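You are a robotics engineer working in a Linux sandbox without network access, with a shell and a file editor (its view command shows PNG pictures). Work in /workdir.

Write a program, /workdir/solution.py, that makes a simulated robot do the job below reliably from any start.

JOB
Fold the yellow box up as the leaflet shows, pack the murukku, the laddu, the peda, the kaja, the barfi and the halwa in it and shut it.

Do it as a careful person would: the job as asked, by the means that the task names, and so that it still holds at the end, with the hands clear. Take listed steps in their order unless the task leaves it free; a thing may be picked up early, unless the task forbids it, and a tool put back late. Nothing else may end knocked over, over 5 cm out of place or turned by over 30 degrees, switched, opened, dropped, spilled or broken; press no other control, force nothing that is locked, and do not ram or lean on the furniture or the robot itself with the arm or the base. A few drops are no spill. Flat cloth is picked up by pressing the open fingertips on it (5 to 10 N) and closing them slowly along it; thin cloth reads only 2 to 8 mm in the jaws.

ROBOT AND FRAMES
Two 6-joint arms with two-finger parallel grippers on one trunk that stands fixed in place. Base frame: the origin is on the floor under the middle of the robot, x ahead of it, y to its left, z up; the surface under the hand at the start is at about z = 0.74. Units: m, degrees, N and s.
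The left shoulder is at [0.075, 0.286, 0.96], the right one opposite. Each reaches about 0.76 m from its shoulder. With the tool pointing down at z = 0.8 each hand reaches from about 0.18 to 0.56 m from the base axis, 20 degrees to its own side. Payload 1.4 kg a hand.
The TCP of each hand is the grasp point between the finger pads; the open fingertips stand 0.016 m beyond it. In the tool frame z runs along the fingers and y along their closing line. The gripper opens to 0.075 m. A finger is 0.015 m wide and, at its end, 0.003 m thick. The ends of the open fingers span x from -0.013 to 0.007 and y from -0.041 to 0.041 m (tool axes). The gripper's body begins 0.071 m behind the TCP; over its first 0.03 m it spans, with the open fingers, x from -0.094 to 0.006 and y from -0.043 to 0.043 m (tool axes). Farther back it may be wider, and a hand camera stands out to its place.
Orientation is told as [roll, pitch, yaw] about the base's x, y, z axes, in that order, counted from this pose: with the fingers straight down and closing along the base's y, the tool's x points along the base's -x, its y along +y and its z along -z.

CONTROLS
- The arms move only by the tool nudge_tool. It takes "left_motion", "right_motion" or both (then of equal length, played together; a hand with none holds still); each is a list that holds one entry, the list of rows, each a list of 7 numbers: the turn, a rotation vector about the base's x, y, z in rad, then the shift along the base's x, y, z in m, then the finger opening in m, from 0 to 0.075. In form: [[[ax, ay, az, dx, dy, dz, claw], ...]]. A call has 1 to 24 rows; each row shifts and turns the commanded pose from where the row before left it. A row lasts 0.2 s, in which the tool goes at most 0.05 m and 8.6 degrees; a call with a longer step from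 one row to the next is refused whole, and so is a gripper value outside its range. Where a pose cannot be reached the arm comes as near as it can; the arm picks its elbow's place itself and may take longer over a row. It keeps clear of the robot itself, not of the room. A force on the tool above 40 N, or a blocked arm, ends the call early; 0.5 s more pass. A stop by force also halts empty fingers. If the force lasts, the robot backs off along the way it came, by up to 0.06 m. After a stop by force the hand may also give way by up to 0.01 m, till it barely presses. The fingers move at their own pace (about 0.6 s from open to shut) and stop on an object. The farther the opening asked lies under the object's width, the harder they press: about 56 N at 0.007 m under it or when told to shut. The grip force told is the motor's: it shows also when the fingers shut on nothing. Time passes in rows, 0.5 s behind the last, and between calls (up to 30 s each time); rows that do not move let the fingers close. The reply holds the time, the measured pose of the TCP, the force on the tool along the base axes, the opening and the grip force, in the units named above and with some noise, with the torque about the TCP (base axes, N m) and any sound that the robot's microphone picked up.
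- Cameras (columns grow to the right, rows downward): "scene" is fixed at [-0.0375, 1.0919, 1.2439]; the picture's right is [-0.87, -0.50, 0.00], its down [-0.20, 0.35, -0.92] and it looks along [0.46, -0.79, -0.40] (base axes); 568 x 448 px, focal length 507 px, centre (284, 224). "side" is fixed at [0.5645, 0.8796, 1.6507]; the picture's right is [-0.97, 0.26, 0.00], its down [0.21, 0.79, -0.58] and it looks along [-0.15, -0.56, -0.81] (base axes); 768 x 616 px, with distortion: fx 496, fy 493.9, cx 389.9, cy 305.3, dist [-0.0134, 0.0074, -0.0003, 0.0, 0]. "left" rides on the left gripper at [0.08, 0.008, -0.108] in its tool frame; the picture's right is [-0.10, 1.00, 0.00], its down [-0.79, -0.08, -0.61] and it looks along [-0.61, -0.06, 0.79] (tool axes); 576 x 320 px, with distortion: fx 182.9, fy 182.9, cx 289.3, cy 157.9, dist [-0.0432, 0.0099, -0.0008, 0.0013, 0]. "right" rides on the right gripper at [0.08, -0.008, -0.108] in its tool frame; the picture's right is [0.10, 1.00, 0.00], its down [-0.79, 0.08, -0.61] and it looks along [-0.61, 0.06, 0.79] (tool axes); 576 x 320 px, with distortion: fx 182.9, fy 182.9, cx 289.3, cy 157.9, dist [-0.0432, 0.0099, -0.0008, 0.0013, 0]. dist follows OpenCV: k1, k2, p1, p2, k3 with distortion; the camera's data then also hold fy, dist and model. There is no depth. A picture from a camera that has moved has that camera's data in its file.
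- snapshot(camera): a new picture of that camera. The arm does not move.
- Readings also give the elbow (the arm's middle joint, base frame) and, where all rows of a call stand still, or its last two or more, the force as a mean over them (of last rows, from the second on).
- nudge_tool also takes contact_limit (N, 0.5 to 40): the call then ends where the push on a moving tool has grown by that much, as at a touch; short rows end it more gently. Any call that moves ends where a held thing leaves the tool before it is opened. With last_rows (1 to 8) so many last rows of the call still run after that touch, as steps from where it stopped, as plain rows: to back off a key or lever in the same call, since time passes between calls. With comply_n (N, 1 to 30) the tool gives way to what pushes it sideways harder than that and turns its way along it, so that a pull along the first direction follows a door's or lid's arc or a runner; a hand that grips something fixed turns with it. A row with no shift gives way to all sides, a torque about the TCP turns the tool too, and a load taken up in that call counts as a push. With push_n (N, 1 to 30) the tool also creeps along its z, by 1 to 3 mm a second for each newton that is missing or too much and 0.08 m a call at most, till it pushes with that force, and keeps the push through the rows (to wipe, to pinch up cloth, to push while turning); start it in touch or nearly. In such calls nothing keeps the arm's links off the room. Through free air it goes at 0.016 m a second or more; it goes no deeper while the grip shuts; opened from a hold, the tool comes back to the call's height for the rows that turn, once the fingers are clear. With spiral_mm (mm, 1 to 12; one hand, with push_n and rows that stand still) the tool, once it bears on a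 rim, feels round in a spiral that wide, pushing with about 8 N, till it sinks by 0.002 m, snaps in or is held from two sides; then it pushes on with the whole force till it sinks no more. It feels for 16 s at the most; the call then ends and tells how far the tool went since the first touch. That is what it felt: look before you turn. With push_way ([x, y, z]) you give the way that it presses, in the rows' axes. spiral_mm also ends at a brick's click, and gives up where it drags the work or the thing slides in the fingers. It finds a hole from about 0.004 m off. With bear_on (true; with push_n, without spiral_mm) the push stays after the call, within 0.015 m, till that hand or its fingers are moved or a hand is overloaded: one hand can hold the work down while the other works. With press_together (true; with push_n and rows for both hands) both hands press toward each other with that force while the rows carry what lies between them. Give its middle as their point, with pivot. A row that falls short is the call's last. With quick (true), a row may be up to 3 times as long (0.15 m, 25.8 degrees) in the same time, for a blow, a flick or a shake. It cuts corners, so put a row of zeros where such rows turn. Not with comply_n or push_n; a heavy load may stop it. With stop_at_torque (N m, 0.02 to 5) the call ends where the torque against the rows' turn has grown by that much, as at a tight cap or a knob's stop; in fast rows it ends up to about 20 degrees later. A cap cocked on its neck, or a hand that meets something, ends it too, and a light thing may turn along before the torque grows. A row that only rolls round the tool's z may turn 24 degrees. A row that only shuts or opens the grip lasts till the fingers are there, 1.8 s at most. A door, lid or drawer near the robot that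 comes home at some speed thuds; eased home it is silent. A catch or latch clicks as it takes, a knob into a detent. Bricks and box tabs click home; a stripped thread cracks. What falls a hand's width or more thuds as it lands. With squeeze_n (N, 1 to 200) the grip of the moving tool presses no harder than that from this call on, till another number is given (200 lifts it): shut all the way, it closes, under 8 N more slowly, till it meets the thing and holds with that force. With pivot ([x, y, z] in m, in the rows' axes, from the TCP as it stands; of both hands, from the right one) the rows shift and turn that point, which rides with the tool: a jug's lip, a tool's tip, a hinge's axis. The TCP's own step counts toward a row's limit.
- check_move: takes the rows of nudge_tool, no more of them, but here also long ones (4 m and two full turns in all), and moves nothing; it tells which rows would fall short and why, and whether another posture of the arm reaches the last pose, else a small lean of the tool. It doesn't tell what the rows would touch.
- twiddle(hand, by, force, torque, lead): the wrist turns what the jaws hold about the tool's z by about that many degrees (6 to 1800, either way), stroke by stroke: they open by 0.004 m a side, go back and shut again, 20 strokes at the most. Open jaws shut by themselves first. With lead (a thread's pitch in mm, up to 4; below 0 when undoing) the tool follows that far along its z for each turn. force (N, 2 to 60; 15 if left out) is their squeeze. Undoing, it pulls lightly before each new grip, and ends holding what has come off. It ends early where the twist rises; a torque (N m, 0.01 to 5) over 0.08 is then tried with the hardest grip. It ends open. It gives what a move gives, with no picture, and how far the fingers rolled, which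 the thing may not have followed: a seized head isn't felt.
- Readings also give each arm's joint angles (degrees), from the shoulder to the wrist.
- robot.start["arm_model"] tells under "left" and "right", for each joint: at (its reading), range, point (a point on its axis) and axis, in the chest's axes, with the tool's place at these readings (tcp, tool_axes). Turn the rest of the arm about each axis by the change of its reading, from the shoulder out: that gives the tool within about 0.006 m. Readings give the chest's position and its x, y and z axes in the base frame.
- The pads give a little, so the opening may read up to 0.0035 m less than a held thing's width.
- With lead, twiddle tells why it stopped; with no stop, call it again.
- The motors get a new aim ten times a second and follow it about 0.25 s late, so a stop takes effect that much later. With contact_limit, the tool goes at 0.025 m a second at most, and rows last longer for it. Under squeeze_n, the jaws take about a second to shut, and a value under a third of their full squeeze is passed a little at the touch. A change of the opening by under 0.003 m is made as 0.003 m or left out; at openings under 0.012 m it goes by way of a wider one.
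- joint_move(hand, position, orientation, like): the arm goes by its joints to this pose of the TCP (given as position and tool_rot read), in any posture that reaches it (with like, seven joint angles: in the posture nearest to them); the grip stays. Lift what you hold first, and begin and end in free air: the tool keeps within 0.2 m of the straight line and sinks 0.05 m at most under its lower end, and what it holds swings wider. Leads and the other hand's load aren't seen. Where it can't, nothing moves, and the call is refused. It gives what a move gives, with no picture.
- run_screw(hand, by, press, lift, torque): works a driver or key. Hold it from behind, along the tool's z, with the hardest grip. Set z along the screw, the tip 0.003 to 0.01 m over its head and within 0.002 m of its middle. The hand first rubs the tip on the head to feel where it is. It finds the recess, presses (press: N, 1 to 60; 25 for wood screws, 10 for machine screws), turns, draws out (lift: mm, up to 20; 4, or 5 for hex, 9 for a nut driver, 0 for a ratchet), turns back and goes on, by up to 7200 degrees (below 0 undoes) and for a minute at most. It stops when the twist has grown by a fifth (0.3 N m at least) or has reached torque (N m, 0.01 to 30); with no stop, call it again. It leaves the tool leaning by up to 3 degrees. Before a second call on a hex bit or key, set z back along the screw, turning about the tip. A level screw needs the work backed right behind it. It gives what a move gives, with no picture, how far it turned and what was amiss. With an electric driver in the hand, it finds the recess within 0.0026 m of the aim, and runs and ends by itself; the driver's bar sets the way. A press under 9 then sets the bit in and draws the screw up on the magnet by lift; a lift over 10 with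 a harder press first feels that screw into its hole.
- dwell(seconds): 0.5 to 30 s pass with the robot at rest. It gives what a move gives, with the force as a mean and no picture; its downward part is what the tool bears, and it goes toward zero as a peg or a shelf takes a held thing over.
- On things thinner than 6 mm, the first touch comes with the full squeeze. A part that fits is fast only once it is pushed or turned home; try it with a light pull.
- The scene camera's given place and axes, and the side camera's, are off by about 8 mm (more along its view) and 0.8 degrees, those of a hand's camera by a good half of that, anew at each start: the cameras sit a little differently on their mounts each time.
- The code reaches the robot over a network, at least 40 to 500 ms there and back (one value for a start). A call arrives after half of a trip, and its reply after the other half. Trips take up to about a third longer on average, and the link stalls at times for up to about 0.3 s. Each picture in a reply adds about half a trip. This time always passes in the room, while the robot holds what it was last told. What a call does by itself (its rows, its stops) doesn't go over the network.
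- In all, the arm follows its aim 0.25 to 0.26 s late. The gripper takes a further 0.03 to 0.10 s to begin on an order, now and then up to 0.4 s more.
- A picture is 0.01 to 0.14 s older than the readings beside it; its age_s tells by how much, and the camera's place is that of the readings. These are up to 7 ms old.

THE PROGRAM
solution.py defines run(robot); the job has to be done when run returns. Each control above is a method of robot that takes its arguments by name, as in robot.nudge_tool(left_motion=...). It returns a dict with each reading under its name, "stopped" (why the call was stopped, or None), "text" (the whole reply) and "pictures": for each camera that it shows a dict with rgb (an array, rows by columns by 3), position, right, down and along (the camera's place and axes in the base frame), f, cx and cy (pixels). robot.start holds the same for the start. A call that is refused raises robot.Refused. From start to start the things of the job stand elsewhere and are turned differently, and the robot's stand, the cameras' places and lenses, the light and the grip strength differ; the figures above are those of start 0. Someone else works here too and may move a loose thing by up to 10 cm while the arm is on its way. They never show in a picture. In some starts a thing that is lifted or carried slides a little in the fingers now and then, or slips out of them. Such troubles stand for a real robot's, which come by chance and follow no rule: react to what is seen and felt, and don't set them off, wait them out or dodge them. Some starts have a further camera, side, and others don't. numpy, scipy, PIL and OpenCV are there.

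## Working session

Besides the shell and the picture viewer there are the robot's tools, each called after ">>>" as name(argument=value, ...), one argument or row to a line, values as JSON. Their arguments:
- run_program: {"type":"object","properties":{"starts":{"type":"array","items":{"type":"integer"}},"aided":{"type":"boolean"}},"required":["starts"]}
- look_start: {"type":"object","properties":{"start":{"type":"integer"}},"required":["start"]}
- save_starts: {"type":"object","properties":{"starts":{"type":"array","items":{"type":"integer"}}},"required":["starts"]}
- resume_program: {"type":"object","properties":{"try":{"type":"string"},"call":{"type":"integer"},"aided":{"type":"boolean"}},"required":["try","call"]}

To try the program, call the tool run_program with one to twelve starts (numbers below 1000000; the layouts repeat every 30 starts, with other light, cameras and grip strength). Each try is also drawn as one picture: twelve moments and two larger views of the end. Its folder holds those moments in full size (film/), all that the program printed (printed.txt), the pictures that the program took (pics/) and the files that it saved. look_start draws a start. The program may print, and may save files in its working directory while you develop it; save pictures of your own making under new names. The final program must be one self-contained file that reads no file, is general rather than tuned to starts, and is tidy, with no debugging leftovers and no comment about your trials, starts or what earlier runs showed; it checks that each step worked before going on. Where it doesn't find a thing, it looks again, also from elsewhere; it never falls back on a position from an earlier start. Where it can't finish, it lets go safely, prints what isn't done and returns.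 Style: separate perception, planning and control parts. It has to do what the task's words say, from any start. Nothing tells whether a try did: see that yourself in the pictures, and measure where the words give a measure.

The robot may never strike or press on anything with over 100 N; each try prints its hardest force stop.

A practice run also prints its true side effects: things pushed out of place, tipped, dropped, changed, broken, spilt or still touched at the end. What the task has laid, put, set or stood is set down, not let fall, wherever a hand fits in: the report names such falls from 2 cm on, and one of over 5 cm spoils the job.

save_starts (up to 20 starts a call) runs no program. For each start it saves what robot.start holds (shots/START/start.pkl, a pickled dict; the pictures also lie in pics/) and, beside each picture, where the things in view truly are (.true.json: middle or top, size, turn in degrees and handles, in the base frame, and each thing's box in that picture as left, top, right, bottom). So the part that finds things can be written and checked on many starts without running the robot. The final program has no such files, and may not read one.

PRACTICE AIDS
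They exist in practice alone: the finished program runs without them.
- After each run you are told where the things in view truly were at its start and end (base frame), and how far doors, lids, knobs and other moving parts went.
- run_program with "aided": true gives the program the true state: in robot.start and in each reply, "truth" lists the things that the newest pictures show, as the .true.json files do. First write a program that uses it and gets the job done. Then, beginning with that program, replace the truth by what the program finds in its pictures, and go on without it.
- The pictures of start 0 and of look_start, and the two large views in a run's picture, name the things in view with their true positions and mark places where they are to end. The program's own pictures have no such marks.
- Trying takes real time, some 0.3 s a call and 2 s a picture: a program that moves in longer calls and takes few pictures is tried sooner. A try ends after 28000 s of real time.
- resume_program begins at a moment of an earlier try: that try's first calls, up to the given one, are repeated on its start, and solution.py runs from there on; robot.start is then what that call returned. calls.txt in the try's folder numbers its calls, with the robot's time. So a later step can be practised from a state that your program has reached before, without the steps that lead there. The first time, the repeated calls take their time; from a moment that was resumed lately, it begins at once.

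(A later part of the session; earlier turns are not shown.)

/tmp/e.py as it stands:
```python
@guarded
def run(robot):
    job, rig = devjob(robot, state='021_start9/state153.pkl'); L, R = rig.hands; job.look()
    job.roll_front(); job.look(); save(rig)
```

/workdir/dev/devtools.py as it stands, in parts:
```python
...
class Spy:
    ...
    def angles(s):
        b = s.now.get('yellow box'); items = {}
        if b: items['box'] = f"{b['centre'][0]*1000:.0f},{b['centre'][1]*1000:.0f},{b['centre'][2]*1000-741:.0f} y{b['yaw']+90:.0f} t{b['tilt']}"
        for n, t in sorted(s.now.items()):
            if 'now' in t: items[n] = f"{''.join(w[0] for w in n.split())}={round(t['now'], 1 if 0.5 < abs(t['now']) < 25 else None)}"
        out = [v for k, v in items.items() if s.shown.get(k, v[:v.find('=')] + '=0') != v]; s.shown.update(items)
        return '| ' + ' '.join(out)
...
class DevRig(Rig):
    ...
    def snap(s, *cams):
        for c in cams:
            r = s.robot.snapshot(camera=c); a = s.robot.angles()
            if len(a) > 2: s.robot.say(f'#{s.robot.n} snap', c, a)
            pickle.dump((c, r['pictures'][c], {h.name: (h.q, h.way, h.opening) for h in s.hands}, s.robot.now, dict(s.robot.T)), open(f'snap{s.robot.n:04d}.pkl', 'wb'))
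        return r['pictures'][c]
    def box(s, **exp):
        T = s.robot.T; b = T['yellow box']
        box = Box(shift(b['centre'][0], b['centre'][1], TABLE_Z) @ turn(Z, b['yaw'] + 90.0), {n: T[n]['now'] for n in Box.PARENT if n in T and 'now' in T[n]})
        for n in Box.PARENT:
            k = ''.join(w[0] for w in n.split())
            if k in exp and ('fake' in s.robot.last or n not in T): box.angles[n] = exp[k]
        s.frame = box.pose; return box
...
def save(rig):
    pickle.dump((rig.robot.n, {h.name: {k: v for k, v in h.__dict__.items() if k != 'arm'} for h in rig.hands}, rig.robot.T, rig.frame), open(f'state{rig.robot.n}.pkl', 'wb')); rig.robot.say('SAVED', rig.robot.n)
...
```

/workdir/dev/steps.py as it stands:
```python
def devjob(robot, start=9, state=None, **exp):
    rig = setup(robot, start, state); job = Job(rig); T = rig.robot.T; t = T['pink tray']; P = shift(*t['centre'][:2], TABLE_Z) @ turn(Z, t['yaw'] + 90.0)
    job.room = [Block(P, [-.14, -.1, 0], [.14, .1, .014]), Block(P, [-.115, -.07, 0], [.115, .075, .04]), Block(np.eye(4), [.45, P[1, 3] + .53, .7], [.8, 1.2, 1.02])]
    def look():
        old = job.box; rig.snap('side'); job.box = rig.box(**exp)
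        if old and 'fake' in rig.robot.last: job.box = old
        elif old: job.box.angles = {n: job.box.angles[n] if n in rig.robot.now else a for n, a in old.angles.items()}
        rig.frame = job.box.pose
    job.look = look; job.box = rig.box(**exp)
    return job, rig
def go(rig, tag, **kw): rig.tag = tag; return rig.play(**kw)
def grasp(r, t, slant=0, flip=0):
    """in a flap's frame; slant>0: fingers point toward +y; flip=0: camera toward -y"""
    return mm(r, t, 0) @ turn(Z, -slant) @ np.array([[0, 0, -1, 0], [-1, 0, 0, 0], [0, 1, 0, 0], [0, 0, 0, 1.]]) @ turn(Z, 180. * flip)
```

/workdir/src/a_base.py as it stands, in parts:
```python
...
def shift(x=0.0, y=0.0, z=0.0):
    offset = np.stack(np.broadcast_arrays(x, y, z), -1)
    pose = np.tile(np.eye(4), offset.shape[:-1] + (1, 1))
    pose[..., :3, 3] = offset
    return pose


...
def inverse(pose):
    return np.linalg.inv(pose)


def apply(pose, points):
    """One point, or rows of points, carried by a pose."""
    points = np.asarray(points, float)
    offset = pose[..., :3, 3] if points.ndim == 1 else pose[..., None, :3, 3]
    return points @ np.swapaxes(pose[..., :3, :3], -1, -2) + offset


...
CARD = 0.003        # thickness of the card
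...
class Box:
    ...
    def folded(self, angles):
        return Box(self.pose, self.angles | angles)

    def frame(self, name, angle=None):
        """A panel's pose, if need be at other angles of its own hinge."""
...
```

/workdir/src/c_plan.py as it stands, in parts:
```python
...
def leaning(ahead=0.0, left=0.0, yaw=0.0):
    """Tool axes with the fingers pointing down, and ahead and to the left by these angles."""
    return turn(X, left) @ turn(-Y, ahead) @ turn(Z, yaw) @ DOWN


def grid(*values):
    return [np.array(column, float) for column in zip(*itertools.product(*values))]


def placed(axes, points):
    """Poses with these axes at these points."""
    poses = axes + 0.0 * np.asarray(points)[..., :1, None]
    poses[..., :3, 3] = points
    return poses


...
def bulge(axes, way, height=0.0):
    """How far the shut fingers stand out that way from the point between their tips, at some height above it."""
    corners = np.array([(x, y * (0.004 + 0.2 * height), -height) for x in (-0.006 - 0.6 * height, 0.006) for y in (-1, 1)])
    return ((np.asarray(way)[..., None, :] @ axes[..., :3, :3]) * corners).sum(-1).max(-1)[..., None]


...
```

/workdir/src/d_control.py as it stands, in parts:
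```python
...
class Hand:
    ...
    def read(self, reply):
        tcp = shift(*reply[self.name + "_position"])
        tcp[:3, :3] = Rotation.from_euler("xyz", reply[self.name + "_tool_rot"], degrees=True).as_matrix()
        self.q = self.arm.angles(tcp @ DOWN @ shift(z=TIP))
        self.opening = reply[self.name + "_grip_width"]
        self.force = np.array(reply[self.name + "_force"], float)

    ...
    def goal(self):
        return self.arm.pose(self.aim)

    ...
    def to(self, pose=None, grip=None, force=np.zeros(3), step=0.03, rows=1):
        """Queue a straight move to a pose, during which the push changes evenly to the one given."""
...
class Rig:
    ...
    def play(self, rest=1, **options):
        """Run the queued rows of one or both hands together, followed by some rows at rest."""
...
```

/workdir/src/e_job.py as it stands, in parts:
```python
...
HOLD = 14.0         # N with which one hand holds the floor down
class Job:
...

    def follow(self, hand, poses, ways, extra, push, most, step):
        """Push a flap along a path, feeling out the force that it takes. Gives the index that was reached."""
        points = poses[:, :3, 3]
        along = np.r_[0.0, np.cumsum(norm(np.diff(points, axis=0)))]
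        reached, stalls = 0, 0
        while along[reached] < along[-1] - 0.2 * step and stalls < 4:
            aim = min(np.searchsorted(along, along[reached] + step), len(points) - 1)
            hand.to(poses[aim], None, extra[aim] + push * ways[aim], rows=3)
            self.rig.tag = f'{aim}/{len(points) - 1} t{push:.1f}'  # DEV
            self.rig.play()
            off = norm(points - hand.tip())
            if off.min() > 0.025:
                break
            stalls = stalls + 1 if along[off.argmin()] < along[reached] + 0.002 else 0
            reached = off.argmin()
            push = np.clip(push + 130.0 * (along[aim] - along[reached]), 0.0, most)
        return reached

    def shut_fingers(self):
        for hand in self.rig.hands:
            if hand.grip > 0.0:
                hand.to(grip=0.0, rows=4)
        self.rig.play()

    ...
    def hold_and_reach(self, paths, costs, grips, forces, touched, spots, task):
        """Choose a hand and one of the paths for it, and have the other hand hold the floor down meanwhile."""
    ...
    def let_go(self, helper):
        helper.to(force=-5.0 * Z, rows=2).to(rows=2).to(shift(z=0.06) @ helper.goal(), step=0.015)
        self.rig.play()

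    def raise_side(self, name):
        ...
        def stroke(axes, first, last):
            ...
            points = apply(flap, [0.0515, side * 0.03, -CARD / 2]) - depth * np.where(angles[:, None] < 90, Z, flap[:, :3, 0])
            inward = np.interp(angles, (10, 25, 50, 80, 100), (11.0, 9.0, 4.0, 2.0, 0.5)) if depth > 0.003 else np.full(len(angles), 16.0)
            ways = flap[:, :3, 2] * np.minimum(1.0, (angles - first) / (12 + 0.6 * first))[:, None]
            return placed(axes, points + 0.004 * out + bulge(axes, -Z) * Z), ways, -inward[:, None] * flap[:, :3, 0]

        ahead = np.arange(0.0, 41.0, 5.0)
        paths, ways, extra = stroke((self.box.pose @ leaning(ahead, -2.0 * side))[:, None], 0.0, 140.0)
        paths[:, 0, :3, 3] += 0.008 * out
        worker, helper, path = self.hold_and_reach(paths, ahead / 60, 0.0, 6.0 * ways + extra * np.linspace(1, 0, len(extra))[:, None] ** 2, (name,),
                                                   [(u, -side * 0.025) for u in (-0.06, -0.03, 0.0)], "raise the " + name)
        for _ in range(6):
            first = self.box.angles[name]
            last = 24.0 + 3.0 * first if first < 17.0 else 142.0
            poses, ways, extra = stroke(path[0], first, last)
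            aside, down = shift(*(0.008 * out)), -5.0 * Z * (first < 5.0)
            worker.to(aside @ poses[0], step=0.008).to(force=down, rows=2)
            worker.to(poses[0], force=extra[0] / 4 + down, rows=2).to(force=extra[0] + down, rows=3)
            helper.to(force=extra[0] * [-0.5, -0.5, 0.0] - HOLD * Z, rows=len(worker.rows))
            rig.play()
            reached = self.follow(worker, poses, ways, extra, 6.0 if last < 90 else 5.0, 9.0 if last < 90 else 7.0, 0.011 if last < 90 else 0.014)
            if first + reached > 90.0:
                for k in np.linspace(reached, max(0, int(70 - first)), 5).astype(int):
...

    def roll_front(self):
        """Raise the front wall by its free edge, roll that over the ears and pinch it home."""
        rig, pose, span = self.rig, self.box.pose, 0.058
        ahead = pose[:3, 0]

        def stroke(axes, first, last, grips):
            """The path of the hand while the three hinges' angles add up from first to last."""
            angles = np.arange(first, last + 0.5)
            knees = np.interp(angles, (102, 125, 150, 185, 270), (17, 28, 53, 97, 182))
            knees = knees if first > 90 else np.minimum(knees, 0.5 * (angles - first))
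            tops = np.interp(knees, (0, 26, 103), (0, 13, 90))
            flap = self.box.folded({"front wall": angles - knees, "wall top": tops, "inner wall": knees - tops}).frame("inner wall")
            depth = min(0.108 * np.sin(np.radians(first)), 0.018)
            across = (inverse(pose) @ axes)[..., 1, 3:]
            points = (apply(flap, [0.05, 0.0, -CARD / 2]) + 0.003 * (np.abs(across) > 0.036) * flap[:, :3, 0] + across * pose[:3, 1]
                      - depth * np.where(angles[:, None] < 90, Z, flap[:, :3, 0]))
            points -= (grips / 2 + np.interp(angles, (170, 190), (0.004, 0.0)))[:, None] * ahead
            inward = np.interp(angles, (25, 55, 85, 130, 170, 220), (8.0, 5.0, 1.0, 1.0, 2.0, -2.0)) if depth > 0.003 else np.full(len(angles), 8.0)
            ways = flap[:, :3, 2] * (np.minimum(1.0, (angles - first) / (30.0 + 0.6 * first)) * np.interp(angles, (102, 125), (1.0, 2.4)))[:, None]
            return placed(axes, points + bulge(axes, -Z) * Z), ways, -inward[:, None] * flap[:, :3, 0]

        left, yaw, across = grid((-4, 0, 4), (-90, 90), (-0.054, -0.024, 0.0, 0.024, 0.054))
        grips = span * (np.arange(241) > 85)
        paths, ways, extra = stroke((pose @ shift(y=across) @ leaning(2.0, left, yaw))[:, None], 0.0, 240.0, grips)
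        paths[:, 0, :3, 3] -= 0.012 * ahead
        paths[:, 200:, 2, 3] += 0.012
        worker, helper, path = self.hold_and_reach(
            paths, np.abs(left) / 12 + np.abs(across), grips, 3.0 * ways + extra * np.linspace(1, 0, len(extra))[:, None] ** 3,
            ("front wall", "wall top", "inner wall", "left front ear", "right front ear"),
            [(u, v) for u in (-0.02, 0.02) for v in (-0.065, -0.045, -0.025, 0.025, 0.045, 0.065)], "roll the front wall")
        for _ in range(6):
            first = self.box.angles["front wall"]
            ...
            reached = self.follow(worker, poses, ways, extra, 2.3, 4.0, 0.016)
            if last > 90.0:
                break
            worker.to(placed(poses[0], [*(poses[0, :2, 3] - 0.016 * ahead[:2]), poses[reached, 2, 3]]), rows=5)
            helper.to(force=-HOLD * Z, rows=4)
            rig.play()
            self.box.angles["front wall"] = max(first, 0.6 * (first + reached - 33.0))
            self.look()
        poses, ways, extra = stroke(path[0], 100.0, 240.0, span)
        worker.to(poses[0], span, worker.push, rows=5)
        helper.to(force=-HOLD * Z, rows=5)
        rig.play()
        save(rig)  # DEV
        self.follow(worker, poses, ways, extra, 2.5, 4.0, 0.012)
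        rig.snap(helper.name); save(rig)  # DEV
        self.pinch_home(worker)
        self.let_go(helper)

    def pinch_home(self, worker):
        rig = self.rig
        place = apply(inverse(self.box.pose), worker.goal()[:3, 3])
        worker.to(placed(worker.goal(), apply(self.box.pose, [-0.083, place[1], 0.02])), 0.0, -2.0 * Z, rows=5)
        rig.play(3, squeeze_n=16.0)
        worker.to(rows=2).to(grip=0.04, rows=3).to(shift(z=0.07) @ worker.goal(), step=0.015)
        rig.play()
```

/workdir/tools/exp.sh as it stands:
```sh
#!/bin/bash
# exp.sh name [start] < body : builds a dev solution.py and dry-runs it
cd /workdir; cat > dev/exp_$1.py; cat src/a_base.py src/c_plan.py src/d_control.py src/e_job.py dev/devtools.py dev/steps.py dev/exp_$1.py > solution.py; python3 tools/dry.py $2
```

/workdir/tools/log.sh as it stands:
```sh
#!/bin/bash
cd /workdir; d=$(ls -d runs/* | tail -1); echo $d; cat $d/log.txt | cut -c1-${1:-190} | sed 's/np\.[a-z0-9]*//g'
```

>>> resume_program(
  try="021_start9",
  call=153,
  aided=true,
)

```text
start 9: the program ran to its end; ended at 411 s after 52 calls; force stops 0; side effects: snack box inner is still touched; picture: runs/026_start9/film.png
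truly, at the start (base frame, m): yellow box middle [0.363, 0.128, 0.741], turned -82.0 degrees; murukku middle [0.351, -0.092, 0.753], turned -106.0 degrees; yellow box inside top [0.364, 0.128, 0.743], turned -82.0 degrees; laddu middle [0.349, -0.181, 0.761], turned -99.0 degrees; peda middle [0.437, -0.093, 0.753], turned -92.0 degrees; kaja middle [0.435, -0.183, 0.753], turned -85.0 degrees; barfi middle [0.523, -0.095, 0.753], turned -78.0 degrees; halwa middle [0.521, -0.185, 0.754], turned -71.0 degrees; yellow box right front ear middle [0.267, -0.008, 0.741], turned to -0.0 degrees (shut 90.0, open 0.0); yellow box front wall middle [0.251, 0.113, 0.741], turned to -0.0 degrees (shut 90.0, open 0.0); yellow box wall top middle [0.223, 0.109, 0.741], turned to -0.0 degrees (shut 90.0, open 0.0); yellow box inner wall middle [0.195, 0.105, 0.741], turned to -0.0 degrees (shut 90.0, open 0.0); yellow box right side middle [0.379, 0.006, 0.741], turned to 0.0 degrees (shut 90.0, open 0.0); pink tray middle [0.436, -0.138, 0.747], turned -91.0 degrees; dishcloth middle [0.356, -0.447, 0.759], its own corners [[0.314, -0.424, 0.741], [0.311, -0.503, 0.747], [0.453, -0.494, 0.742], [0.5, -0.372, 0.741]], 27% lying open; yellow box left front ear middle [0.235, 0.234, 0.741], turned to -0.0 degrees (shut 90.0, open 0.0)
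truly, at the end (base frame, m): yellow box middle [0.456, 0.129, 0.742], turned -94.0 degrees; murukku middle [0.351, -0.092, 0.753], turned -106.0 degrees; yellow box inside top [0.457, 0.129, 0.743], turned -94.0 degrees; laddu middle [0.349, -0.181, 0.761], turned -99.0 degrees; peda middle [0.437, -0.093, 0.753], turned -92.0 degrees; kaja middle [0.435, -0.183, 0.753], turned -85.0 degrees; barfi middle [0.523, -0.095, 0.753], turned -78.0 degrees; halwa middle [0.521, -0.185, 0.754], turned -71.0 degrees; yellow box inner wall middle [0.377, 0.134, 0.819], turned to 3.1 degrees (shut 90.0, open 0.0); yellow box wall top middle [0.362, 0.135, 0.795], turned to 40.8 degrees (shut 90.0, open 0.0); yellow box right side middle [0.449, 0.027, 0.766], turned to 76.4 degrees (shut 90.0, open 0.0); yellow box left front ear middle [0.375, 0.21, 0.774], turned to 86.1 degrees (shut 90.0, open 0.0); yellow box front wall middle [0.365, 0.135, 0.767], turned to 79.3 degrees (shut 90.0, open 0.0); yellow box right back ear middle [0.541, 0.048, 0.773], turned to 75.8 degrees (shut 90.0, open 0.0); yellow box left side middle [0.462, 0.233, 0.766], turned to 74.4 degrees (shut 90.0, open 0.0); yellow box back wall middle [0.568, 0.122, 0.742], turned to -0.0 degrees (shut 90.0, open 0.0)
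truly, parts that move: yellow box right front ear turns from 90 (shut) to 0 (open) degrees: -0 at the start, -0 to 135.7 on the way, 86.6 at the end; yellow box front wall turns from 90 (shut) to 0 (open) degrees: -0 at the start, -0 to 98.3 on the way, 79.3 at the end; yellow box wall top turns from 90 (shut) to 0 (open) degrees: -0 at the start, -0.9 to 62.6 on the way, 40.8 at the end; yellow box inner wall turns from 90 (shut) to 0 (open) degrees: -0 at the start, -0.5 to 13.3 on the way, 3.1 at the end; yellow box right side turns from 90 (shut) to 0 (open) degrees: 0 at the start, 0 to 80.3 on the way, 76.4 at the end; yellow box left front ear turns from 90 (shut) to 0 (open) degrees: -0 at the start, -0 to 135.1 on the way, 86.1 at the end; yellow box left back ear turns from 90 (shut) to 0 (open) degrees: 70.2 at the start, 70.2 to 70.2 on the way, 70.2 at the end; yellow box back wall turns from 90 (shut) to 0 (open) degrees: 0 at the start, 0 to 0 on the way, -0 at the end
```

```bash
cd /workdir && tools/log.sh 260 | sed -n '1,3p;17,200p'
```

```text
runs/026_start9
#154 snap side | 440,129,1 y1 t0 iw=1.2 lbe=70 ls=69 rbe=76 rfe=81
PLAN roll the front wall left 2.72 [((14), (0.95)), ((1051), (0.89))] gap [64. 71. 79. 77. 61. 40. 32. 20. 25.] hold [[0.26, 0.44, -0.86], [0.02, -0.04, 0.01]]
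#169 roll_front l -218,54,37 e 2,-2,-1 1d F 2,-1,-0 g0 r 18,-46,3 e 5,2,1 2d F -2,-0,11 g0 |  
#171 roll_front l -203,54,0 e 5,-2,1 1d F -8,1,0 g0 r 16,-45,3 e 7,1,2 2d F 4,-1,14 g0 | 448,130,0 y-2 t0 
#172 11/50 t2.3 l -201,54,16 e 7,-2,0 2d F -6,-1,-1 g0 | fw=9.1 iw=2.0 wt=2.4 
#173 23/50 t2.1 l -196,54,33 e 7,-1,0 2d F -6,0,-1 g0 | fw=14.0 iw=5.7 wt=6.4 
#174 36/50 t1.7 l -187,54,51 e 6,-1,-2 1d F -4,0,-2 g0 | fw=20.2 iw=8.5 wt=9.5 
#175 46/50 t1.5 l -176,54,66 e 5,-2,-4 1d F -2,1,-2 g0 | fw=29 wt=9.6 
#176 50/50 t1.5 l -171,54,72 e 4,-2,-4 1d F -2,1,-2 g0 | fw=32 
#177 roll_front l -219,53,72 e 2,-1,-1 1d F 2,-0,-1 g0 r 16,-45,3 e 6,2,1 2d F -2,-0,10 g0 | fw=9.6 iw=0 wt=0 
#179 roll_front l -203,54,1 e 4,-1,-0 1d F -8,1,0 g0 r 14,-45,3 e 8,1,2 2d F 3,-1,13 g0 | 450,130,0 y-3 t0 fw=9.8 
#180 11/90 t2.3 l -199,54,16 e 6,-1,1 2d F -6,-1,-0 g0 | fw=17.0 iw=1.3 wt=1.7 
#181 24/90 t1.9 l -192,54,34 e 6,-1,-1 2d F -3,1,-1 g0 | fw=23.2 iw=3.9 wt=4.5 
#182 37/90 t1.5 l -181,54,50 e 4,-1,-3 1d F -3,0,-1 g0 | fw=30 iw=6.3 wt=7.2 
#183 46/90 t1.5 l -169,54,63 e 3,-1,-4 1d F -3,1,-2 g0 | fw=36 iw=7.1 wt=8.1 
#184 55/90 t1.5 l -156,54,74 e 1,-2,-4 0d F -3,2,-1 g0 | fw=45 iw=7.2 wt=8.2 
#185 64/90 t1.5 l -141,54,83 e -1,-2,-4 1d F -3,1,1 g0 | fw=53 lfe=72 
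#186 71/90 t2.0 l -128,54,88 e -1,-2,-2 1d F -3,1,0 g0 | fw=60 lfe=76 rfe=82 
#187 79/90 t2.3 l -113,54,92 e -1,-2,-1 0d F -4,1,1 g0 | fw=69 lfe=80 rfe=84 rs=79 
#188 89/90 t2.3 l -97,54,94 e 2,-3,-0 1d F -3,2,1 g0 | fw=79 iw=7.1 lfe=85 rfe=87 rs=78 wt=8.1 
#189 roll_front l -124,52,94 e 5,-3,-3 1d F 1,-1,1 g58 r 14,-45,3 e 7,1,1 2d F -2,-1,12 g0 | fw=84 iw=5.4 lfe=87 rfe=88 wt=6.0 
SAVED 189
#190 10/140 t2.5 l -111,52,93 e -4,-4,-2 1d F -4,0,1 g58 | fw=87 iw=5.2 lfe=88 rfe=89 wt=5.7 
#191 18/140 t2.9 l -102,52,91 e -6,-4,-2 1d F -4,-0,1 g58 | fw=91 iw=5.4 lfe=92 rfe=91 wt=6.0 
#192 25/140 t3.5 l -95,52,88 e -6,-3,-1 1d F -5,2,2 g57 | fw=94 iw=8.3 lfe=99 rfe=108 wt=10.2 
#193 36/140 t4.0 l -88,52,83 e -4,-4,1 1d F -4,1,4 g57 | fw=96 iw=11.1 lfe=107 rfe=129 rs=77 wt=13.6 
#194 47/140 t4.0 l -83,52,77 e 0,-4,0 1d F -5,2,5 g58 | fw=98 iw=12.7 lfe=112 rfe=134 rs=76 wt=26 
#195 66/140 t4.0 l -80,52,65 e 5,-4,1 1d F 0,1,8 g58 | iw=12.8 lfe=122 rfe=132 rs=75 wt=46 
#196 82/140 t4.0 l -79,52,54 e 7,-4,8 2d F -0,1,13 g58 | iw=13.2 lfe=128 ls=74 rs=74 wt=53 
#197 90/140 t4.0 l -79,52,48 e 7,-4,13 2d F -1,-0,17 g58 | iw=13.3 lfe=130 ls=75 rfe=131 wt=55 
#198 91/140 t4.0 l -79,52,48 e 7,-5,13 2d F -1,0,16 g58 | lfe=131 rfe=132 rs=75 wt=56 
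#199 92/140 t4.0 l -79,52,47 e 7,-4,13 2d F -1,1,18 g58 | lfe=132 ls=76 rfe=133 wt=57 
#200 92/140 t4.0 l -79,52,47 e 7,-4,12 2d F -2,-0,17 g58 | lfe=133 rfe=134 rs=76 wt=58 
SAVED 201
#202 pinch_home l -83,52,20 e 26,-1,38 7d F -3,-0,23 g29 | iw=10.0 lfe=135 ls=77 rfe=136 rs=77 wt=63 
#203 pinch_home l -83,52,90 e -1,-0,0 1d F -1,-0,-0 g40 | 451,130,0 y-3 t0 fw=82 iw=3.1 lfe=87 rfe=87 rs=76 wt=41 
#204 let_go r 14,-45,63 e 4,2,4 1d F -1,0,-2 g0 | 454,130,1 y-4 t0 fw=80 lfe=86 ls=74 
#205 snap side | 455,130,0 y-4 t0
SAVED 205
```

```bash
cd /workdir && python3 - <<'E'
s=open('src/e_job.py').read()
s=s.replace("def follow(self, hand, poses, ways, extra, push, most, step):","def follow(self, hand, poses, ways, extra, push, most, step, grips=None):").replace("hand.to(poses[aim], None, extra[aim]","hand.to(poses[aim], None if grips is None else grips[aim], extra[aim]")
s=s.replace("knees = np.interp(angles, (102, 125, 150, 185, 270), (17, 28, 53, 97, 182))","knees = np.interp(angles, (102, 125, 138, 154, 270), (17, 28, 42, 68, 182))")
s=s.replace("""            return placed(axes, points + bulge(axes, -Z) * Z), ways, -inward[:, None] * flap[:, :3, 0]

        left, yaw, across""","""            ways = np.where(angles[:, None] < 140, ways, -2.4 * Z + np.interp(angles, (140, 150, 175, 190), (0.8, -0.3, -0.3, 0.0))[:, None] * ahead)
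            return placed(axes, points + bulge(axes, -Z) * Z), ways, -inward[:, None] * flap[:, :3, 0]

        left, yaw, across""")
s=s.replace("(25, 55, 85, 130, 170, 220), (8.0, 5.0, 1.0, 1.0, 2.0, -2.0)","(25, 55, 85, 130, 140), (8.0, 5.0, 1.0, 1.0, 0.0)")
s=s.replace("grips = span * (np.arange(241) > 85)","grips = np.interp(np.arange(236), (85, 86, 165, 205, 235), (0.0, span, span, 0.035, 0.031))").replace("0.0, 240.0, grips)","0.0, 235.0, grips)")
s=s.replace("stroke(path[0], 100.0, 240.0, span)","stroke(path[0], 100.0, 235.0, grips[100:])").replace("self.follow(worker, poses, ways, extra, 2.5, 4.0, 0.012)","self.follow(worker, poses, ways, extra, 2.5, 3.6, 0.009, grips[100:])")
s=s.replace("""        worker, helper, path = self.hold_and_reach(
            paths, np.abs(left) / 12""","""        if getattr(self, 'skip', 0): self.hold_and_reach = lambda *a: (rig.left, rig.right, paths[14])  # DEV
        worker, helper, path = self.hold_and_reach(
            paths, np.abs(left) / 12""").replace("""        for _ in range(6):
            first = self.box.angles["front wall"]
""","""        for _ in range(6):
            if getattr(self, 'skip', 0): break  # DEV
            first = self.box.angles["front wall"]
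""")
open('src/e_job.py','w').write(s)
E
tools/exp.sh 14 <<'E'
@guarded
def run(robot):
    job, rig = devjob(robot, state='026_start9/state189.pkl'); L, R = rig.hands; job.look(); job.skip = 1
    job.roll_front(); job.look(); save(rig)
E
```

```text
calls 17
```

>>> resume_program(
  try="026_start9",
  call=189,
  aided=true,
)

```text
start 9: the program ran to its end; ended at 412 s after 16 calls; force stops 0; side effects: snack box inner is still touched; picture: runs/027_start9/film.png
truly, at the start (base frame, m): yellow box middle [0.363, 0.128, 0.741], turned -82.0 degrees; murukku middle [0.351, -0.092, 0.753], turned -106.0 degrees; yellow box inside top [0.364, 0.128, 0.743], turned -82.0 degrees; laddu middle [0.349, -0.181, 0.761], turned -99.0 degrees; peda middle [0.437, -0.093, 0.753], turned -92.0 degrees; kaja middle [0.435, -0.183, 0.753], turned -85.0 degrees; barfi middle [0.523, -0.095, 0.753], turned -78.0 degrees; halwa middle [0.521, -0.185, 0.754], turned -71.0 degrees; yellow box right front ear middle [0.267, -0.008, 0.741], turned to -0.0 degrees (shut 90.0, open 0.0); yellow box front wall middle [0.251, 0.113, 0.741], turned to -0.0 degrees (shut 90.0, open 0.0); yellow box wall top middle [0.223, 0.109, 0.741], turned to -0.0 degrees (shut 90.0, open 0.0); yellow box inner wall middle [0.195, 0.105, 0.741], turned to -0.0 degrees (shut 90.0, open 0.0); yellow box right side middle [0.379, 0.006, 0.741], turned to 0.0 degrees (shut 90.0, open 0.0); pink tray middle [0.436, -0.138, 0.747], turned -91.0 degrees; dishcloth middle [0.356, -0.447, 0.759], its own corners [[0.314, -0.424, 0.741], [0.311, -0.503, 0.747], [0.453, -0.494, 0.742], [0.5, -0.372, 0.741]], 27% lying open; yellow box left front ear middle [0.235, 0.234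, 0.741], turned to -0.0 degrees (shut 90.0, open 0.0)
truly, at the end (base frame, m): yellow box middle [0.522, 0.121, 0.741], turned -98.0 degrees; murukku middle [0.351, -0.092, 0.753], turned -106.0 degrees; yellow box inside top [0.523, 0.121, 0.743], turned -98.0 degrees; laddu middle [0.349, -0.181, 0.761], turned -99.0 degrees; peda middle [0.437, -0.093, 0.753], turned -92.0 degrees; kaja middle [0.435, -0.183, 0.753], turned -85.0 degrees; barfi middle [0.523, -0.095, 0.753], turned -78.0 degrees; halwa middle [0.521, -0.185, 0.754], turned -71.0 degrees; yellow box right front ear middle [0.424, 0.058, 0.774], turned to 81.4 degrees (shut 90.0, open 0.0); yellow box inner wall middle [0.395, 0.139, 0.814], turned to 1.4 degrees (shut 90.0, open 0.0); yellow box wall top middle [0.408, 0.137, 0.789], turned to 1.4 degrees (shut 90.0, open 0.0); yellow box front wall middle [0.423, 0.135, 0.764], turned to 59.4 degrees (shut 90.0, open 0.0); yellow box right side middle [0.507, 0.018, 0.766], turned to 72.9 degrees (shut 90.0, open 0.0); yellow box left front ear middle [0.442, 0.215, 0.777], turned to 73.8 degrees (shut 90.0, open 0.0); yellow box right back ear middle [0.601, 0.032, 0.774], turned to 75.6 degrees (shut 90.0, open 0.0); yellow box left side middle [0.536, 0.228, 0.765], turned to 64.3 degrees (shut 90.0, open 0.0)
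truly, parts that move: yellow box right front ear turns from 90 (shut) to 0 (open) degrees: -0 at the start, -0 to 131.3 on the way, 81.4 at the end; yellow box front wall turns from 90 (shut) to 0 (open) degrees: -0 at the start, -0 to 97.7 on the way, 59.4 at the end; yellow box wall top turns from 90 (shut) to 0 (open) degrees: -0 at the start, -0.9 to 11.3 on the way, 1.4 at the end; yellow box inner wall turns from 90 (shut) to 0 (open) degrees: -0 at the start, -0.5 to 9.8 on the way, 1.4 at the end; yellow box right side turns from 90 (shut) to 0 (open) degrees: 0 at the start, 0 to 80.3 on the way, 72.9 at the end; yellow box left front ear turns from 90 (shut) to 0 (open) degrees: -0 at the start, -0 to 110 on the way, 73.8 at the end; yellow box left back ear turns from 90 (shut) to 0 (open) degrees: 70.2 at the start, 70.2 to 70.2 on the way, 70.2 at the end; yellow box back wall turns from 90 (shut) to 0 (open) degrees: 0 at the start, 0 to 0 on the way, 0 at the end
```

```bash
cd /workdir && tools/log.sh 260
```

```text
runs/027_start9
#190 snap side | 450,130,0 y-3 t0 fw=84 iw=5.4 lfe=87 rbe=76 rfe=88 rs=78 wt=6.0
#191 roll_front l -121,54,94 e 5,-5,-3 1d F -1,-1,0 g58 r 13,-45,3 e 7,1,1 2d F -1,-1,11 g0 | fw=87 lfe=88 rfe=89 
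SAVED 191
#192 8/135 t2.5 l -111,54,93 e -4,-5,-1 1d F -3,1,0 g58 | fw=88 iw=5.1 lfe=89 wt=5.7 
#193 12/135 t3.1 l -106,54,92 e -6,-5,-2 1d F -3,2,1 g58 | fw=89 iw=5.0 lfe=90 wt=5.6 
#194 15/135 t3.6 l -103,54,91 e -7,-4,-1 2d F -3,-0,1 g58 | fw=91 lfe=92 rfe=92 wt=5.7 
#195 17/135 t3.6 l -101,54,91 e -8,-4,-1 2d F -4,1,1 g58 | fw=92 iw=5.1 lfe=94 rfe=97 wt=6.3 
#196 18/135 t3.6 l -100,54,91 e -7,-4,-1 2d F -4,1,2 g58 | iw=5.6 lfe=95 rfe=100 wt=6.8 
#197 20/135 t3.6 l -98,54,90 e -9,-4,-1 2d F -4,-0,2 g57 | fw=93 iw=6.0 lfe=96 rfe=102 wt=7.5 
#198 21/135 t3.6 l -96,54,90 e -8,-4,-1 2d F -3,0,2 g57 | iw=6.4 lfe=98 rfe=105 wt=8.0 
#199 22/135 t3.6 l -95,54,89 e -9,-4,-1 2d F -5,0,2 g58 | iw=6.8 rfe=106 wt=8.5 
#200 23/135 t3.6 l -94,54,89 e -9,-4,-1 2d F -5,0,2 g57 | fw=94 iw=7.5 lfe=99 rfe=108 wt=9.3 
SAVED 201
#202 pinch_home l -83,54,20 e -14,-3,-5 3d F -2,-0,2 g0 | 452,130,0 y-3 t0 fw=98 iw=9.8 lfe=110 rfe=131 rs=75 wt=11.3 
#203 pinch_home l -83,54,90 e -9,-3,-5 2d F -2,-0,-2 g40 | 458,130,0 y-5 t0 fw=93 iw=3.9 lfe=95 rfe=98 rs=73 wt=4.5 
#204 let_go r 13,-45,63 e 5,1,5 1d F -0,0,-2 g0 | 521,121,0 y-8 t0 fw=60 iw=1.4 lfe=74 ls=64 rfe=81 wt=1.4 
#205 snap side | 521,121,1 y-8 t0
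SAVED 205
```

```bash
cd /workdir && python3 - <<'E'
s=open('src/e_job.py').read()
s=s.replace("stalls = stalls + 1 if along[off.argmin()] < along[reached] + 0.002 else 0","stalls = stalls + (push >= most) if along[off.argmin()] < along[reached] + 0.002 else 0").replace("stalls < 4","stalls < 2")
s=s.replace("""        reached, stalls = 0, 0
        while along[reached] < along[-1] - 0.2 * step and stalls < 2:
""","""        reached, stalls = 0, 0
        for _ in range(int(3 * along[-1] / step) + 6):
            if along[reached] > along[-1] - 0.003 or stalls > 1:
                break
""")
s=s.replace("(np.minimum(1.0, (angles - first) / (30.0 + 0.6 * first)) * np.interp(angles, (102, 125), (1.0, 2.4)))[:, None]","np.minimum(1.0, (angles - first) / (30.0 + 0.6 * first) + (first > 90))[:, None]")
s=s.replace("-2.4 * Z + np.interp(angles, (140, 150, 175, 190), (0.8, -0.3, -0.3, 0.0))","-Z + np.interp(angles, (140, 150, 175, 190), (0.33, -0.12, -0.12, 0.0))")
s=s.replace("self.follow(worker, poses, ways, extra, 2.5, 3.6, 0.009, grips[100:])","self.follow(worker, poses, ways, extra, 4.5, 9.0, 0.011, grips[100:])")
open('src/e_job.py','w').write(s)
E
cp dev/exp_14.py /tmp/e.py; tools/exp.sh 14 < /tmp/e.py
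```

```text
calls 14
```

>>> resume_program(
  try="026_start9",
  call=189,
  aided=true,
)

```text
start 9: the program ran to its end; ended at 416 s after 19 calls; force stops 0; side effects: snack box inner is still touched; picture: runs/028_start9/film.png
truly, at the start (base frame, m): yellow box middle [0.363, 0.128, 0.741], turned -82.0 degrees; murukku middle [0.351, -0.092, 0.753], turned -106.0 degrees; yellow box inside top [0.364, 0.128, 0.743], turned -82.0 degrees; laddu middle [0.349, -0.181, 0.761], turned -99.0 degrees; peda middle [0.437, -0.093, 0.753], turned -92.0 degrees; kaja middle [0.435, -0.183, 0.753], turned -85.0 degrees; barfi middle [0.523, -0.095, 0.753], turned -78.0 degrees; halwa middle [0.521, -0.185, 0.754], turned -71.0 degrees; yellow box right front ear middle [0.267, -0.008, 0.741], turned to -0.0 degrees (shut 90.0, open 0.0); yellow box front wall middle [0.251, 0.113, 0.741], turned to -0.0 degrees (shut 90.0, open 0.0); yellow box wall top middle [0.223, 0.109, 0.741], turned to -0.0 degrees (shut 90.0, open 0.0); yellow box inner wall middle [0.195, 0.105, 0.741], turned to -0.0 degrees (shut 90.0, open 0.0); yellow box right side middle [0.379, 0.006, 0.741], turned to 0.0 degrees (shut 90.0, open 0.0); pink tray middle [0.436, -0.138, 0.747], turned -91.0 degrees; dishcloth middle [0.356, -0.447, 0.759], its own corners [[0.314, -0.424, 0.741], [0.311, -0.503, 0.747], [0.453, -0.494, 0.742], [0.5, -0.372, 0.741]], 27% lying open; yellow box left front ear middle [0.235, 0.234, 0.741], turned to -0.0 degrees (shut 90.0, open 0.0)
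truly, at the end (base frame, m): yellow box middle [0.451, 0.131, 0.742], turned -93.0 degrees; murukku middle [0.351, -0.092, 0.753], turned -106.0 degrees; yellow box inside top [0.453, 0.13, 0.743], turned -93.0 degrees; laddu middle [0.349, -0.181, 0.761], turned -99.0 degrees; peda middle [0.437, -0.093, 0.753], turned -92.0 degrees; kaja middle [0.435, -0.183, 0.753], turned -85.0 degrees; barfi middle [0.523, -0.095, 0.753], turned -78.0 degrees; halwa middle [0.521, -0.185, 0.754], turned -71.0 degrees; yellow box inner wall middle [0.348, 0.137, 0.818], turned to 0.9 degrees (shut 90.0, open 0.0); yellow box right side middle [0.445, 0.029, 0.767], turned to 77.9 degrees (shut 90.0, open 0.0); yellow box left front ear middle [0.368, 0.211, 0.774], turned to 80.1 degrees (shut 90.0, open 0.0); yellow box wall top middle [0.342, 0.137, 0.79], turned to 38.2 degrees (shut 90.0, open 0.0); yellow box right back ear middle [0.537, 0.051, 0.772], turned to 75.8 degrees (shut 90.0, open 0.0); yellow box front wall middle [0.353, 0.136, 0.764], turned to 62.9 degrees (shut 90.0, open 0.0); yellow box right front ear middle [0.36, 0.062, 0.773], turned to 82.0 degrees (shut 90.0, open 0.0); yellow box left side middle [0.457, 0.234, 0.766], turned to 74.0 degrees (shut 90.0, open 0.0)
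truly, parts that move: yellow box right front ear turns from 90 (shut) to 0 (open) degrees: -0 at the start, -0 to 133.7 on the way, 82 at the end; yellow box front wall turns from 90 (shut) to 0 (open) degrees: -0 at the start, -0 to 97.6 on the way, 62.9 at the end; yellow box wall top turns from 90 (shut) to 0 (open) degrees: -0 at the start, -0 to 64.4 on the way, 38.2 at the end; yellow box inner wall turns from 90 (shut) to 0 (open) degrees: -0 at the start, -0 to 13.7 on the way, 0.9 at the end; yellow box right side turns from 90 (shut) to 0 (open) degrees: 0 at the start, 0 to 78.3 on the way, 77.9 at the end; yellow box left front ear turns from 90 (shut) to 0 (open) degrees: -0 at the start, -0 to 133.2 on the way, 80.1 at the end; yellow box right back ear turns from 90 (shut) to 0 (open) degrees: 75.8 at the start, 75.8 to 75.8 on the way, 75.8 at the end; yellow box back wall turns from 90 (shut) to 0 (open) degrees: 0 at the start, 0 to 0 on the way, 0 at the end
```

```bash
cd /workdir && tools/log.sh 260
```

```text
runs/028_start9
#190 snap side | 450,130,0 y-3 t0 fw=84 iw=5.4 lfe=87 rbe=76 rfe=88 rs=78 wt=6.0
#191 roll_front l -121,54,94 e 5,-5,-3 1d F -1,-1,0 g58 r 13,-45,3 e 7,1,1 2d F -1,-1,11 g0 | fw=87 iw=5.3 lfe=88 rfe=89 wt=5.9 
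SAVED 191
#192 9/135 t4.5 l -110,54,93 e 7,-5,-3 1d F -5,1,-0 g57 | fw=93 iw=6.8 lfe=98 rfe=106 wt=8.4 
#193 25/135 t3.6 l -92,54,88 e -1,-5,-0 1d F -4,1,3 g57 | fw=96 iw=10.9 lfe=106 rfe=125 rs=77 wt=13.1 
#194 41/135 t3.8 l -86,54,81 e 0,-5,1 1d F -4,0,5 g58 | fw=97 iw=13.1 lfe=109 rfe=130 rs=76 wt=22.8 
#195 57/135 t3.9 l -86,54,71 e 4,-5,4 1d F 0,0,8 g58 | iw=13.2 lfe=112 rfe=129 wt=32 
#196 65/135 t4.7 l -84,54,66 e 6,-6,4 2d F -2,1,6 g58 | lfe=117 rfe=128 rs=75 wt=42 
#197 76/135 t4.8 l -77,54,58 e 5,-6,6 1d F -2,1,8 g50 | lfe=124 ls=74 rfe=126 rs=74 wt=51 
#198 88/135 t5.0 l -71,54,50 e 2,-5,13 1d F -3,0,12 g44 | fw=98 iw=13.6 lfe=126 ls=75 rfe=128 rs=75 wt=54 
#199 91/135 t6.1 l -70,54,48 e 1,-5,15 1d F -5,-1,15 g44 | iw=13.7 lfe=127 ls=76 rfe=129 wt=55 
#200 93/135 t7.5 l -69,54,46 e 3,-5,15 1d F -5,-0,16 g42 | lfe=128 rfe=130 wt=56 
#201 94/135 t8.9 l -69,54,46 e 2,-5,15 1d F -4,-1,17 g41 | fw=97 lfe=130 rs=76 wt=58 
#202 95/135 t9.0 l -69,54,45 e 2,-5,15 1d F -5,-1,18 g41 | lfe=131 ls=77 rfe=131 wt=59 
#203 95/135 t9.0 l -69,54,45 e 2,-5,14 1d F -5,-2,17 g41 | rfe=132 rs=77 wt=60 
#204 snap right | lfe=132
SAVED 204
#205 pinch_home l -83,54,20 e 27,-2,38 7d F -4,-1,24 g18 | iw=9.6 lfe=133 ls=78 rfe=134 rs=78 wt=64 
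#206 pinch_home l -83,54,90 e 6,-4,3 1d F 1,-1,-0 g40 | fw=78 iw=5.0 lfe=86 rfe=86 wt=50 
#207 let_go r 13,-45,63 e 3,1,4 1d F -1,0,-1 g0 | 451,131,1 y-3 t0 fw=63 iw=0.9 lfe=80 ls=74 rfe=82 wt=38 
SAVED 208
```

```bash
cd /workdir
python3 - <<'E'
s=open('src/e_job.py').read()
a=s.index("    def roll_front"); b=s.index("    def pinch_home")
t='''    def front_stroke(self, axes, keys, depth):
        """The far finger's way on the inner wall, with the way of its push, its further force and the opening.

        Each key holds the angles of the front wall, the wall top and the inner wall, the force along the card,
        the shares of the push that go across the card and straight down, and the opening.
        """
        pose, totals = self.box.pose, np.array(keys)[:, :3].sum(1)
        angles = np.arange(totals[0], totals[-1] + 0.5)
        wall, top, inner, inward, normal, down, grips = (np.interp(angles, totals, column) for column in zip(*keys))
        flap = self.box.folded({"front wall": wall, "wall top": top, "inner wall": inner}).frame("inner wall")
        across = (inverse(pose) @ axes)[..., 1, 3:]
        points = (apply(flap, [0.05, 0.0, -CARD / 2]) + 0.003 * (np.abs(across) > 0.036) * flap[:, :3, 0] + across * pose[:3, 1]
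                  - depth * np.where(angles[:, None] < 90, Z, flap[:, :3, 0])
                  - (grips / 2 + np.interp(angles, (170, 190), (0.004, 0.0)))[:, None] * pose[:3, 0])
        return (placed(axes, points + bulge(axes, -Z) * Z), normal[:, None] * flap[:, :3, 2] - down[:, None] * Z,
                -inward[:, None] * flap[:, :3, 0], grips)

    def roll_front(self):
        """Raise the front wall by its free edge, roll that over the ears and pinch it home."""
        rig = self.rig
        over = [(79, 88, 13, 0, 0, 1, 0.062), (85, 90, 30, 0, 0, 1, 0.037), (88, 90, 57, 0, 0, 1, 0.031)]
        left, yaw, across = grid((-4, 0, 4), (-90, 90), (-0.054, -0.024, 0.0, 0.024, 0.054))
        paths, ways, extra, grips = self.front_stroke((self.box.pose @ shift(y=across) @ leaning(2.0, left, yaw))[:, None],
                                                      [(0, 0, 0, 0, 0, 0, 0), (97, 14, 13, 1, 1, 0, 0)] + over, 0.0)
        paths[:, 0, :3, 3] -= 0.012 * self.box.pose[:3, 0]
        paths[:, 200:, 2, 3] += 0.012
        worker, helper, path = self.hold_and_reach(
            paths, np.abs(left) / 12 + np.abs(across), grips, 7.0 * ways + extra,
            ("front wall", "wall top", "inner wall", "left front ear", "right front ear"),
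            [(u, v) for u in (-0.02, 0.02) for v in (-0.065, -0.045, -0.025, 0.025, 0.045, 0.065)], "roll the front wall")
        for _ in range(7):
            wall, top, inner = (self.box.angles[name] for name in ("front wall", "wall top", "inner wall"))
            if top > 25.0:
                keys, push, most, step = [(wall, top, inner, 0, 0, 0, 0.062), (80, top + 12, inner + 6, 0, 0.3, 0.4, 0.062)] + over, 4.5, 8.0, 0.012
            elif wall > 9.0:
                keys, push, most, step = [(wall, top, inner, 7, 0, 0, 0), (wall + 20, top + 7, 7, 4, 1, 0, 0), (85, top + 8, 7, 1, 1, 0, 0),
                                          (97, top + 14, 13, 1, 1.5, 0, 0), (97, 62, 13, 1, 2, 0, 0)], 2.0, 4.5, 0.016
            else:
                keys, push, most, step = [(wall, top, inner, 8, 0, 0, 0), (wall + 13, 10, 9, 8, 1, 0, 0), (25 + 3 * wall, 10, 9, 7 - wall / 2, 1, 0, 0)], 2.0, 4.0, 0.016
            poses, ways, extra, grips = self.front_stroke(path[0], keys, min(0.108 * np.sin(np.radians(wall)), 0.016))
            ahead = self.box.pose[:3, 0]
            aside, down = shift(*(-0.012 * ahead)), -6.0 * Z * (wall < 2.0)
            worker.to(placed(poses[0], [*(aside @ poses[0])[:2, 3], worker.goal()[2, 3]]), grips[0]) if top <= 25 else 0
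            worker.to(aside @ poses[0], grips[0], step=0.01).to(force=down, rows=2)
            worker.to(poses[0], force=extra[0] / 2 + down, rows=2).to(force=extra[0] + down, rows=3)
            helper.to(force=extra[0] * [-0.4, -0.4, 0.0] - HOLD * Z, rows=len(worker.rows))
            rig.play()
            if top > 25: save(rig)  # DEV
            reached = self.follow(worker, poses, ways, extra, push, most, step, grips)
            if top > 25.0 and reached > len(poses) - 25:
                break
            for k in range(reached, 70, -15) if top > 25.0 or wall > 9.0 else ():
                worker.to(poses[k], grips[k])
            worker.to(placed(poses[0], [*(poses[0, :2, 3] - 0.016 * ahead[:2]), poses[:reached + 1, 2, 3].max()]), rows=5)
            helper.to(force=-HOLD * Z, rows=4)
            rig.play()
            self.box.angles["front wall"] = max(wall, 0.6 * (min(wall + reached, 115) - 33.0))
            self.box.angles["wall top"] = max(top, 0.6 * (wall + reached - 122.0))
            self.look()
        rig.snap(helper.name); save(rig)  # DEV
        self.pinch_home(worker)
        self.let_go(helper)

'''.replace("            worker.to(placed(poses[0], [*(aside @ poses[0])[:2, 3], worker.goal()[2, 3]]), grips[0]) if top <= 25 else 0\n","")
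open('src/e_job.py','w').write(s[:a]+t+s[b:])
E
tools/exp.sh 14 <<'E'
@guarded
def run(robot):
    job, rig = devjob(robot, state='028_start9/state208.pkl'); L, R = rig.hands
    L.to(shift(z=0.04) @ L.goal()); rig.play(); job.shut_fingers(); job.look()
    job.roll_front(); job.look(); save(rig)
E
```

```text
calls 19
```

>>> resume_program(
  try="028_start9",
  call=208,
  aided=true,
)

```text
start 9: the program ran to its end; ended at 604 s after 112 calls; force stops 0; side effects: none; picture: runs/029_start9/film.png
truly, at the start (base frame, m): yellow box middle [0.363, 0.128, 0.741], turned -82.0 degrees; murukku middle [0.351, -0.092, 0.753], turned -106.0 degrees; yellow box inside top [0.364, 0.128, 0.743], turned -82.0 degrees; laddu middle [0.349, -0.181, 0.761], turned -99.0 degrees; peda middle [0.437, -0.093, 0.753], turned -92.0 degrees; kaja middle [0.435, -0.183, 0.753], turned -85.0 degrees; barfi middle [0.523, -0.095, 0.753], turned -78.0 degrees; halwa middle [0.521, -0.185, 0.754], turned -71.0 degrees; yellow box right front ear middle [0.267, -0.008, 0.741], turned to -0.0 degrees (shut 90.0, open 0.0); yellow box front wall middle [0.251, 0.113, 0.741], turned to -0.0 degrees (shut 90.0, open 0.0); yellow box wall top middle [0.223, 0.109, 0.741], turned to -0.0 degrees (shut 90.0, open 0.0); yellow box inner wall middle [0.195, 0.105, 0.741], turned to -0.0 degrees (shut 90.0, open 0.0); yellow box right side middle [0.379, 0.006, 0.741], turned to 0.0 degrees (shut 90.0, open 0.0); pink tray middle [0.436, -0.138, 0.747], turned -91.0 degrees; dishcloth middle [0.356, -0.447, 0.759], its own corners [[0.314, -0.424, 0.741], [0.311, -0.503, 0.747], [0.453, -0.494, 0.742], [0.5, -0.372, 0.741]], 27% lying open; yellow box left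 front ear middle [0.235, 0.234, 0.741], turned to -0.0 degrees (shut 90.0, open 0.0)
truly, at the end (base frame, m): yellow box middle [0.453, 0.131, 0.742], turned -94.0 degrees; murukku middle [0.351, -0.092, 0.753], turned -106.0 degrees; yellow box inside top [0.455, 0.131, 0.743], turned -94.0 degrees; laddu middle [0.349, -0.181, 0.761], turned -99.0 degrees; peda middle [0.437, -0.093, 0.753], turned -92.0 degrees; kaja middle [0.435, -0.183, 0.753], turned -85.0 degrees; barfi middle [0.523, -0.095, 0.753], turned -78.0 degrees; halwa middle [0.521, -0.185, 0.754], turned -71.0 degrees; yellow box inner wall middle [0.354, 0.138, 0.815], turned to 13.5 degrees (shut 90.0, open 0.0); yellow box right side middle [0.446, 0.031, 0.767], turned to 80.4 degrees (shut 90.0, open 0.0); yellow box left front ear middle [0.37, 0.212, 0.774], turned to 80.1 degrees (shut 90.0, open 0.0); yellow box wall top middle [0.342, 0.139, 0.789], turned to 42.2 degrees (shut 90.0, open 0.0); yellow box right front ear middle [0.362, 0.065, 0.772], turned to 83.2 degrees (shut 90.0, open 0.0); yellow box front wall middle [0.354, 0.138, 0.764], turned to 60.3 degrees (shut 90.0, open 0.0); yellow box right back ear middle [0.538, 0.052, 0.771], turned to 75.7 degrees (shut 90.0, open 0.0); yellow box left side middle [0.46, 0.234, 0.766], turned to 75.3 degrees (shut 90.0, open 0.0)
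truly, parts that move: yellow box right front ear turns from 90 (shut) to 0 (open) degrees: -0 at the start, -0 to 133.7 on the way, 83.2 at the end; yellow box front wall turns from 90 (shut) to 0 (open) degrees: -0 at the start, -0 to 97.6 on the way, 60.3 at the end; yellow box wall top turns from 90 (shut) to 0 (open) degrees: -0 at the start, -0 to 72.9 on the way, 42.2 at the end; yellow box inner wall turns from 90 (shut) to 0 (open) degrees: -0 at the start, -0 to 29.4 on the way, 13.5 at the end; yellow box right side turns from 90 (shut) to 0 (open) degrees: 0 at the start, 0 to 86.9 on the way, 80.4 at the end; yellow box left front ear turns from 90 (shut) to 0 (open) degrees: -0 at the start, -0 to 133.2 on the way, 80.1 at the end; yellow box right back ear turns from 90 (shut) to 0 (open) degrees: 75.8 at the start, 75.7 to 75.8 on the way, 75.7 at the end; yellow box back wall turns from 90 (shut) to 0 (open) degrees: 0 at the start, 0 to 0 on the way, 0 at the end
```

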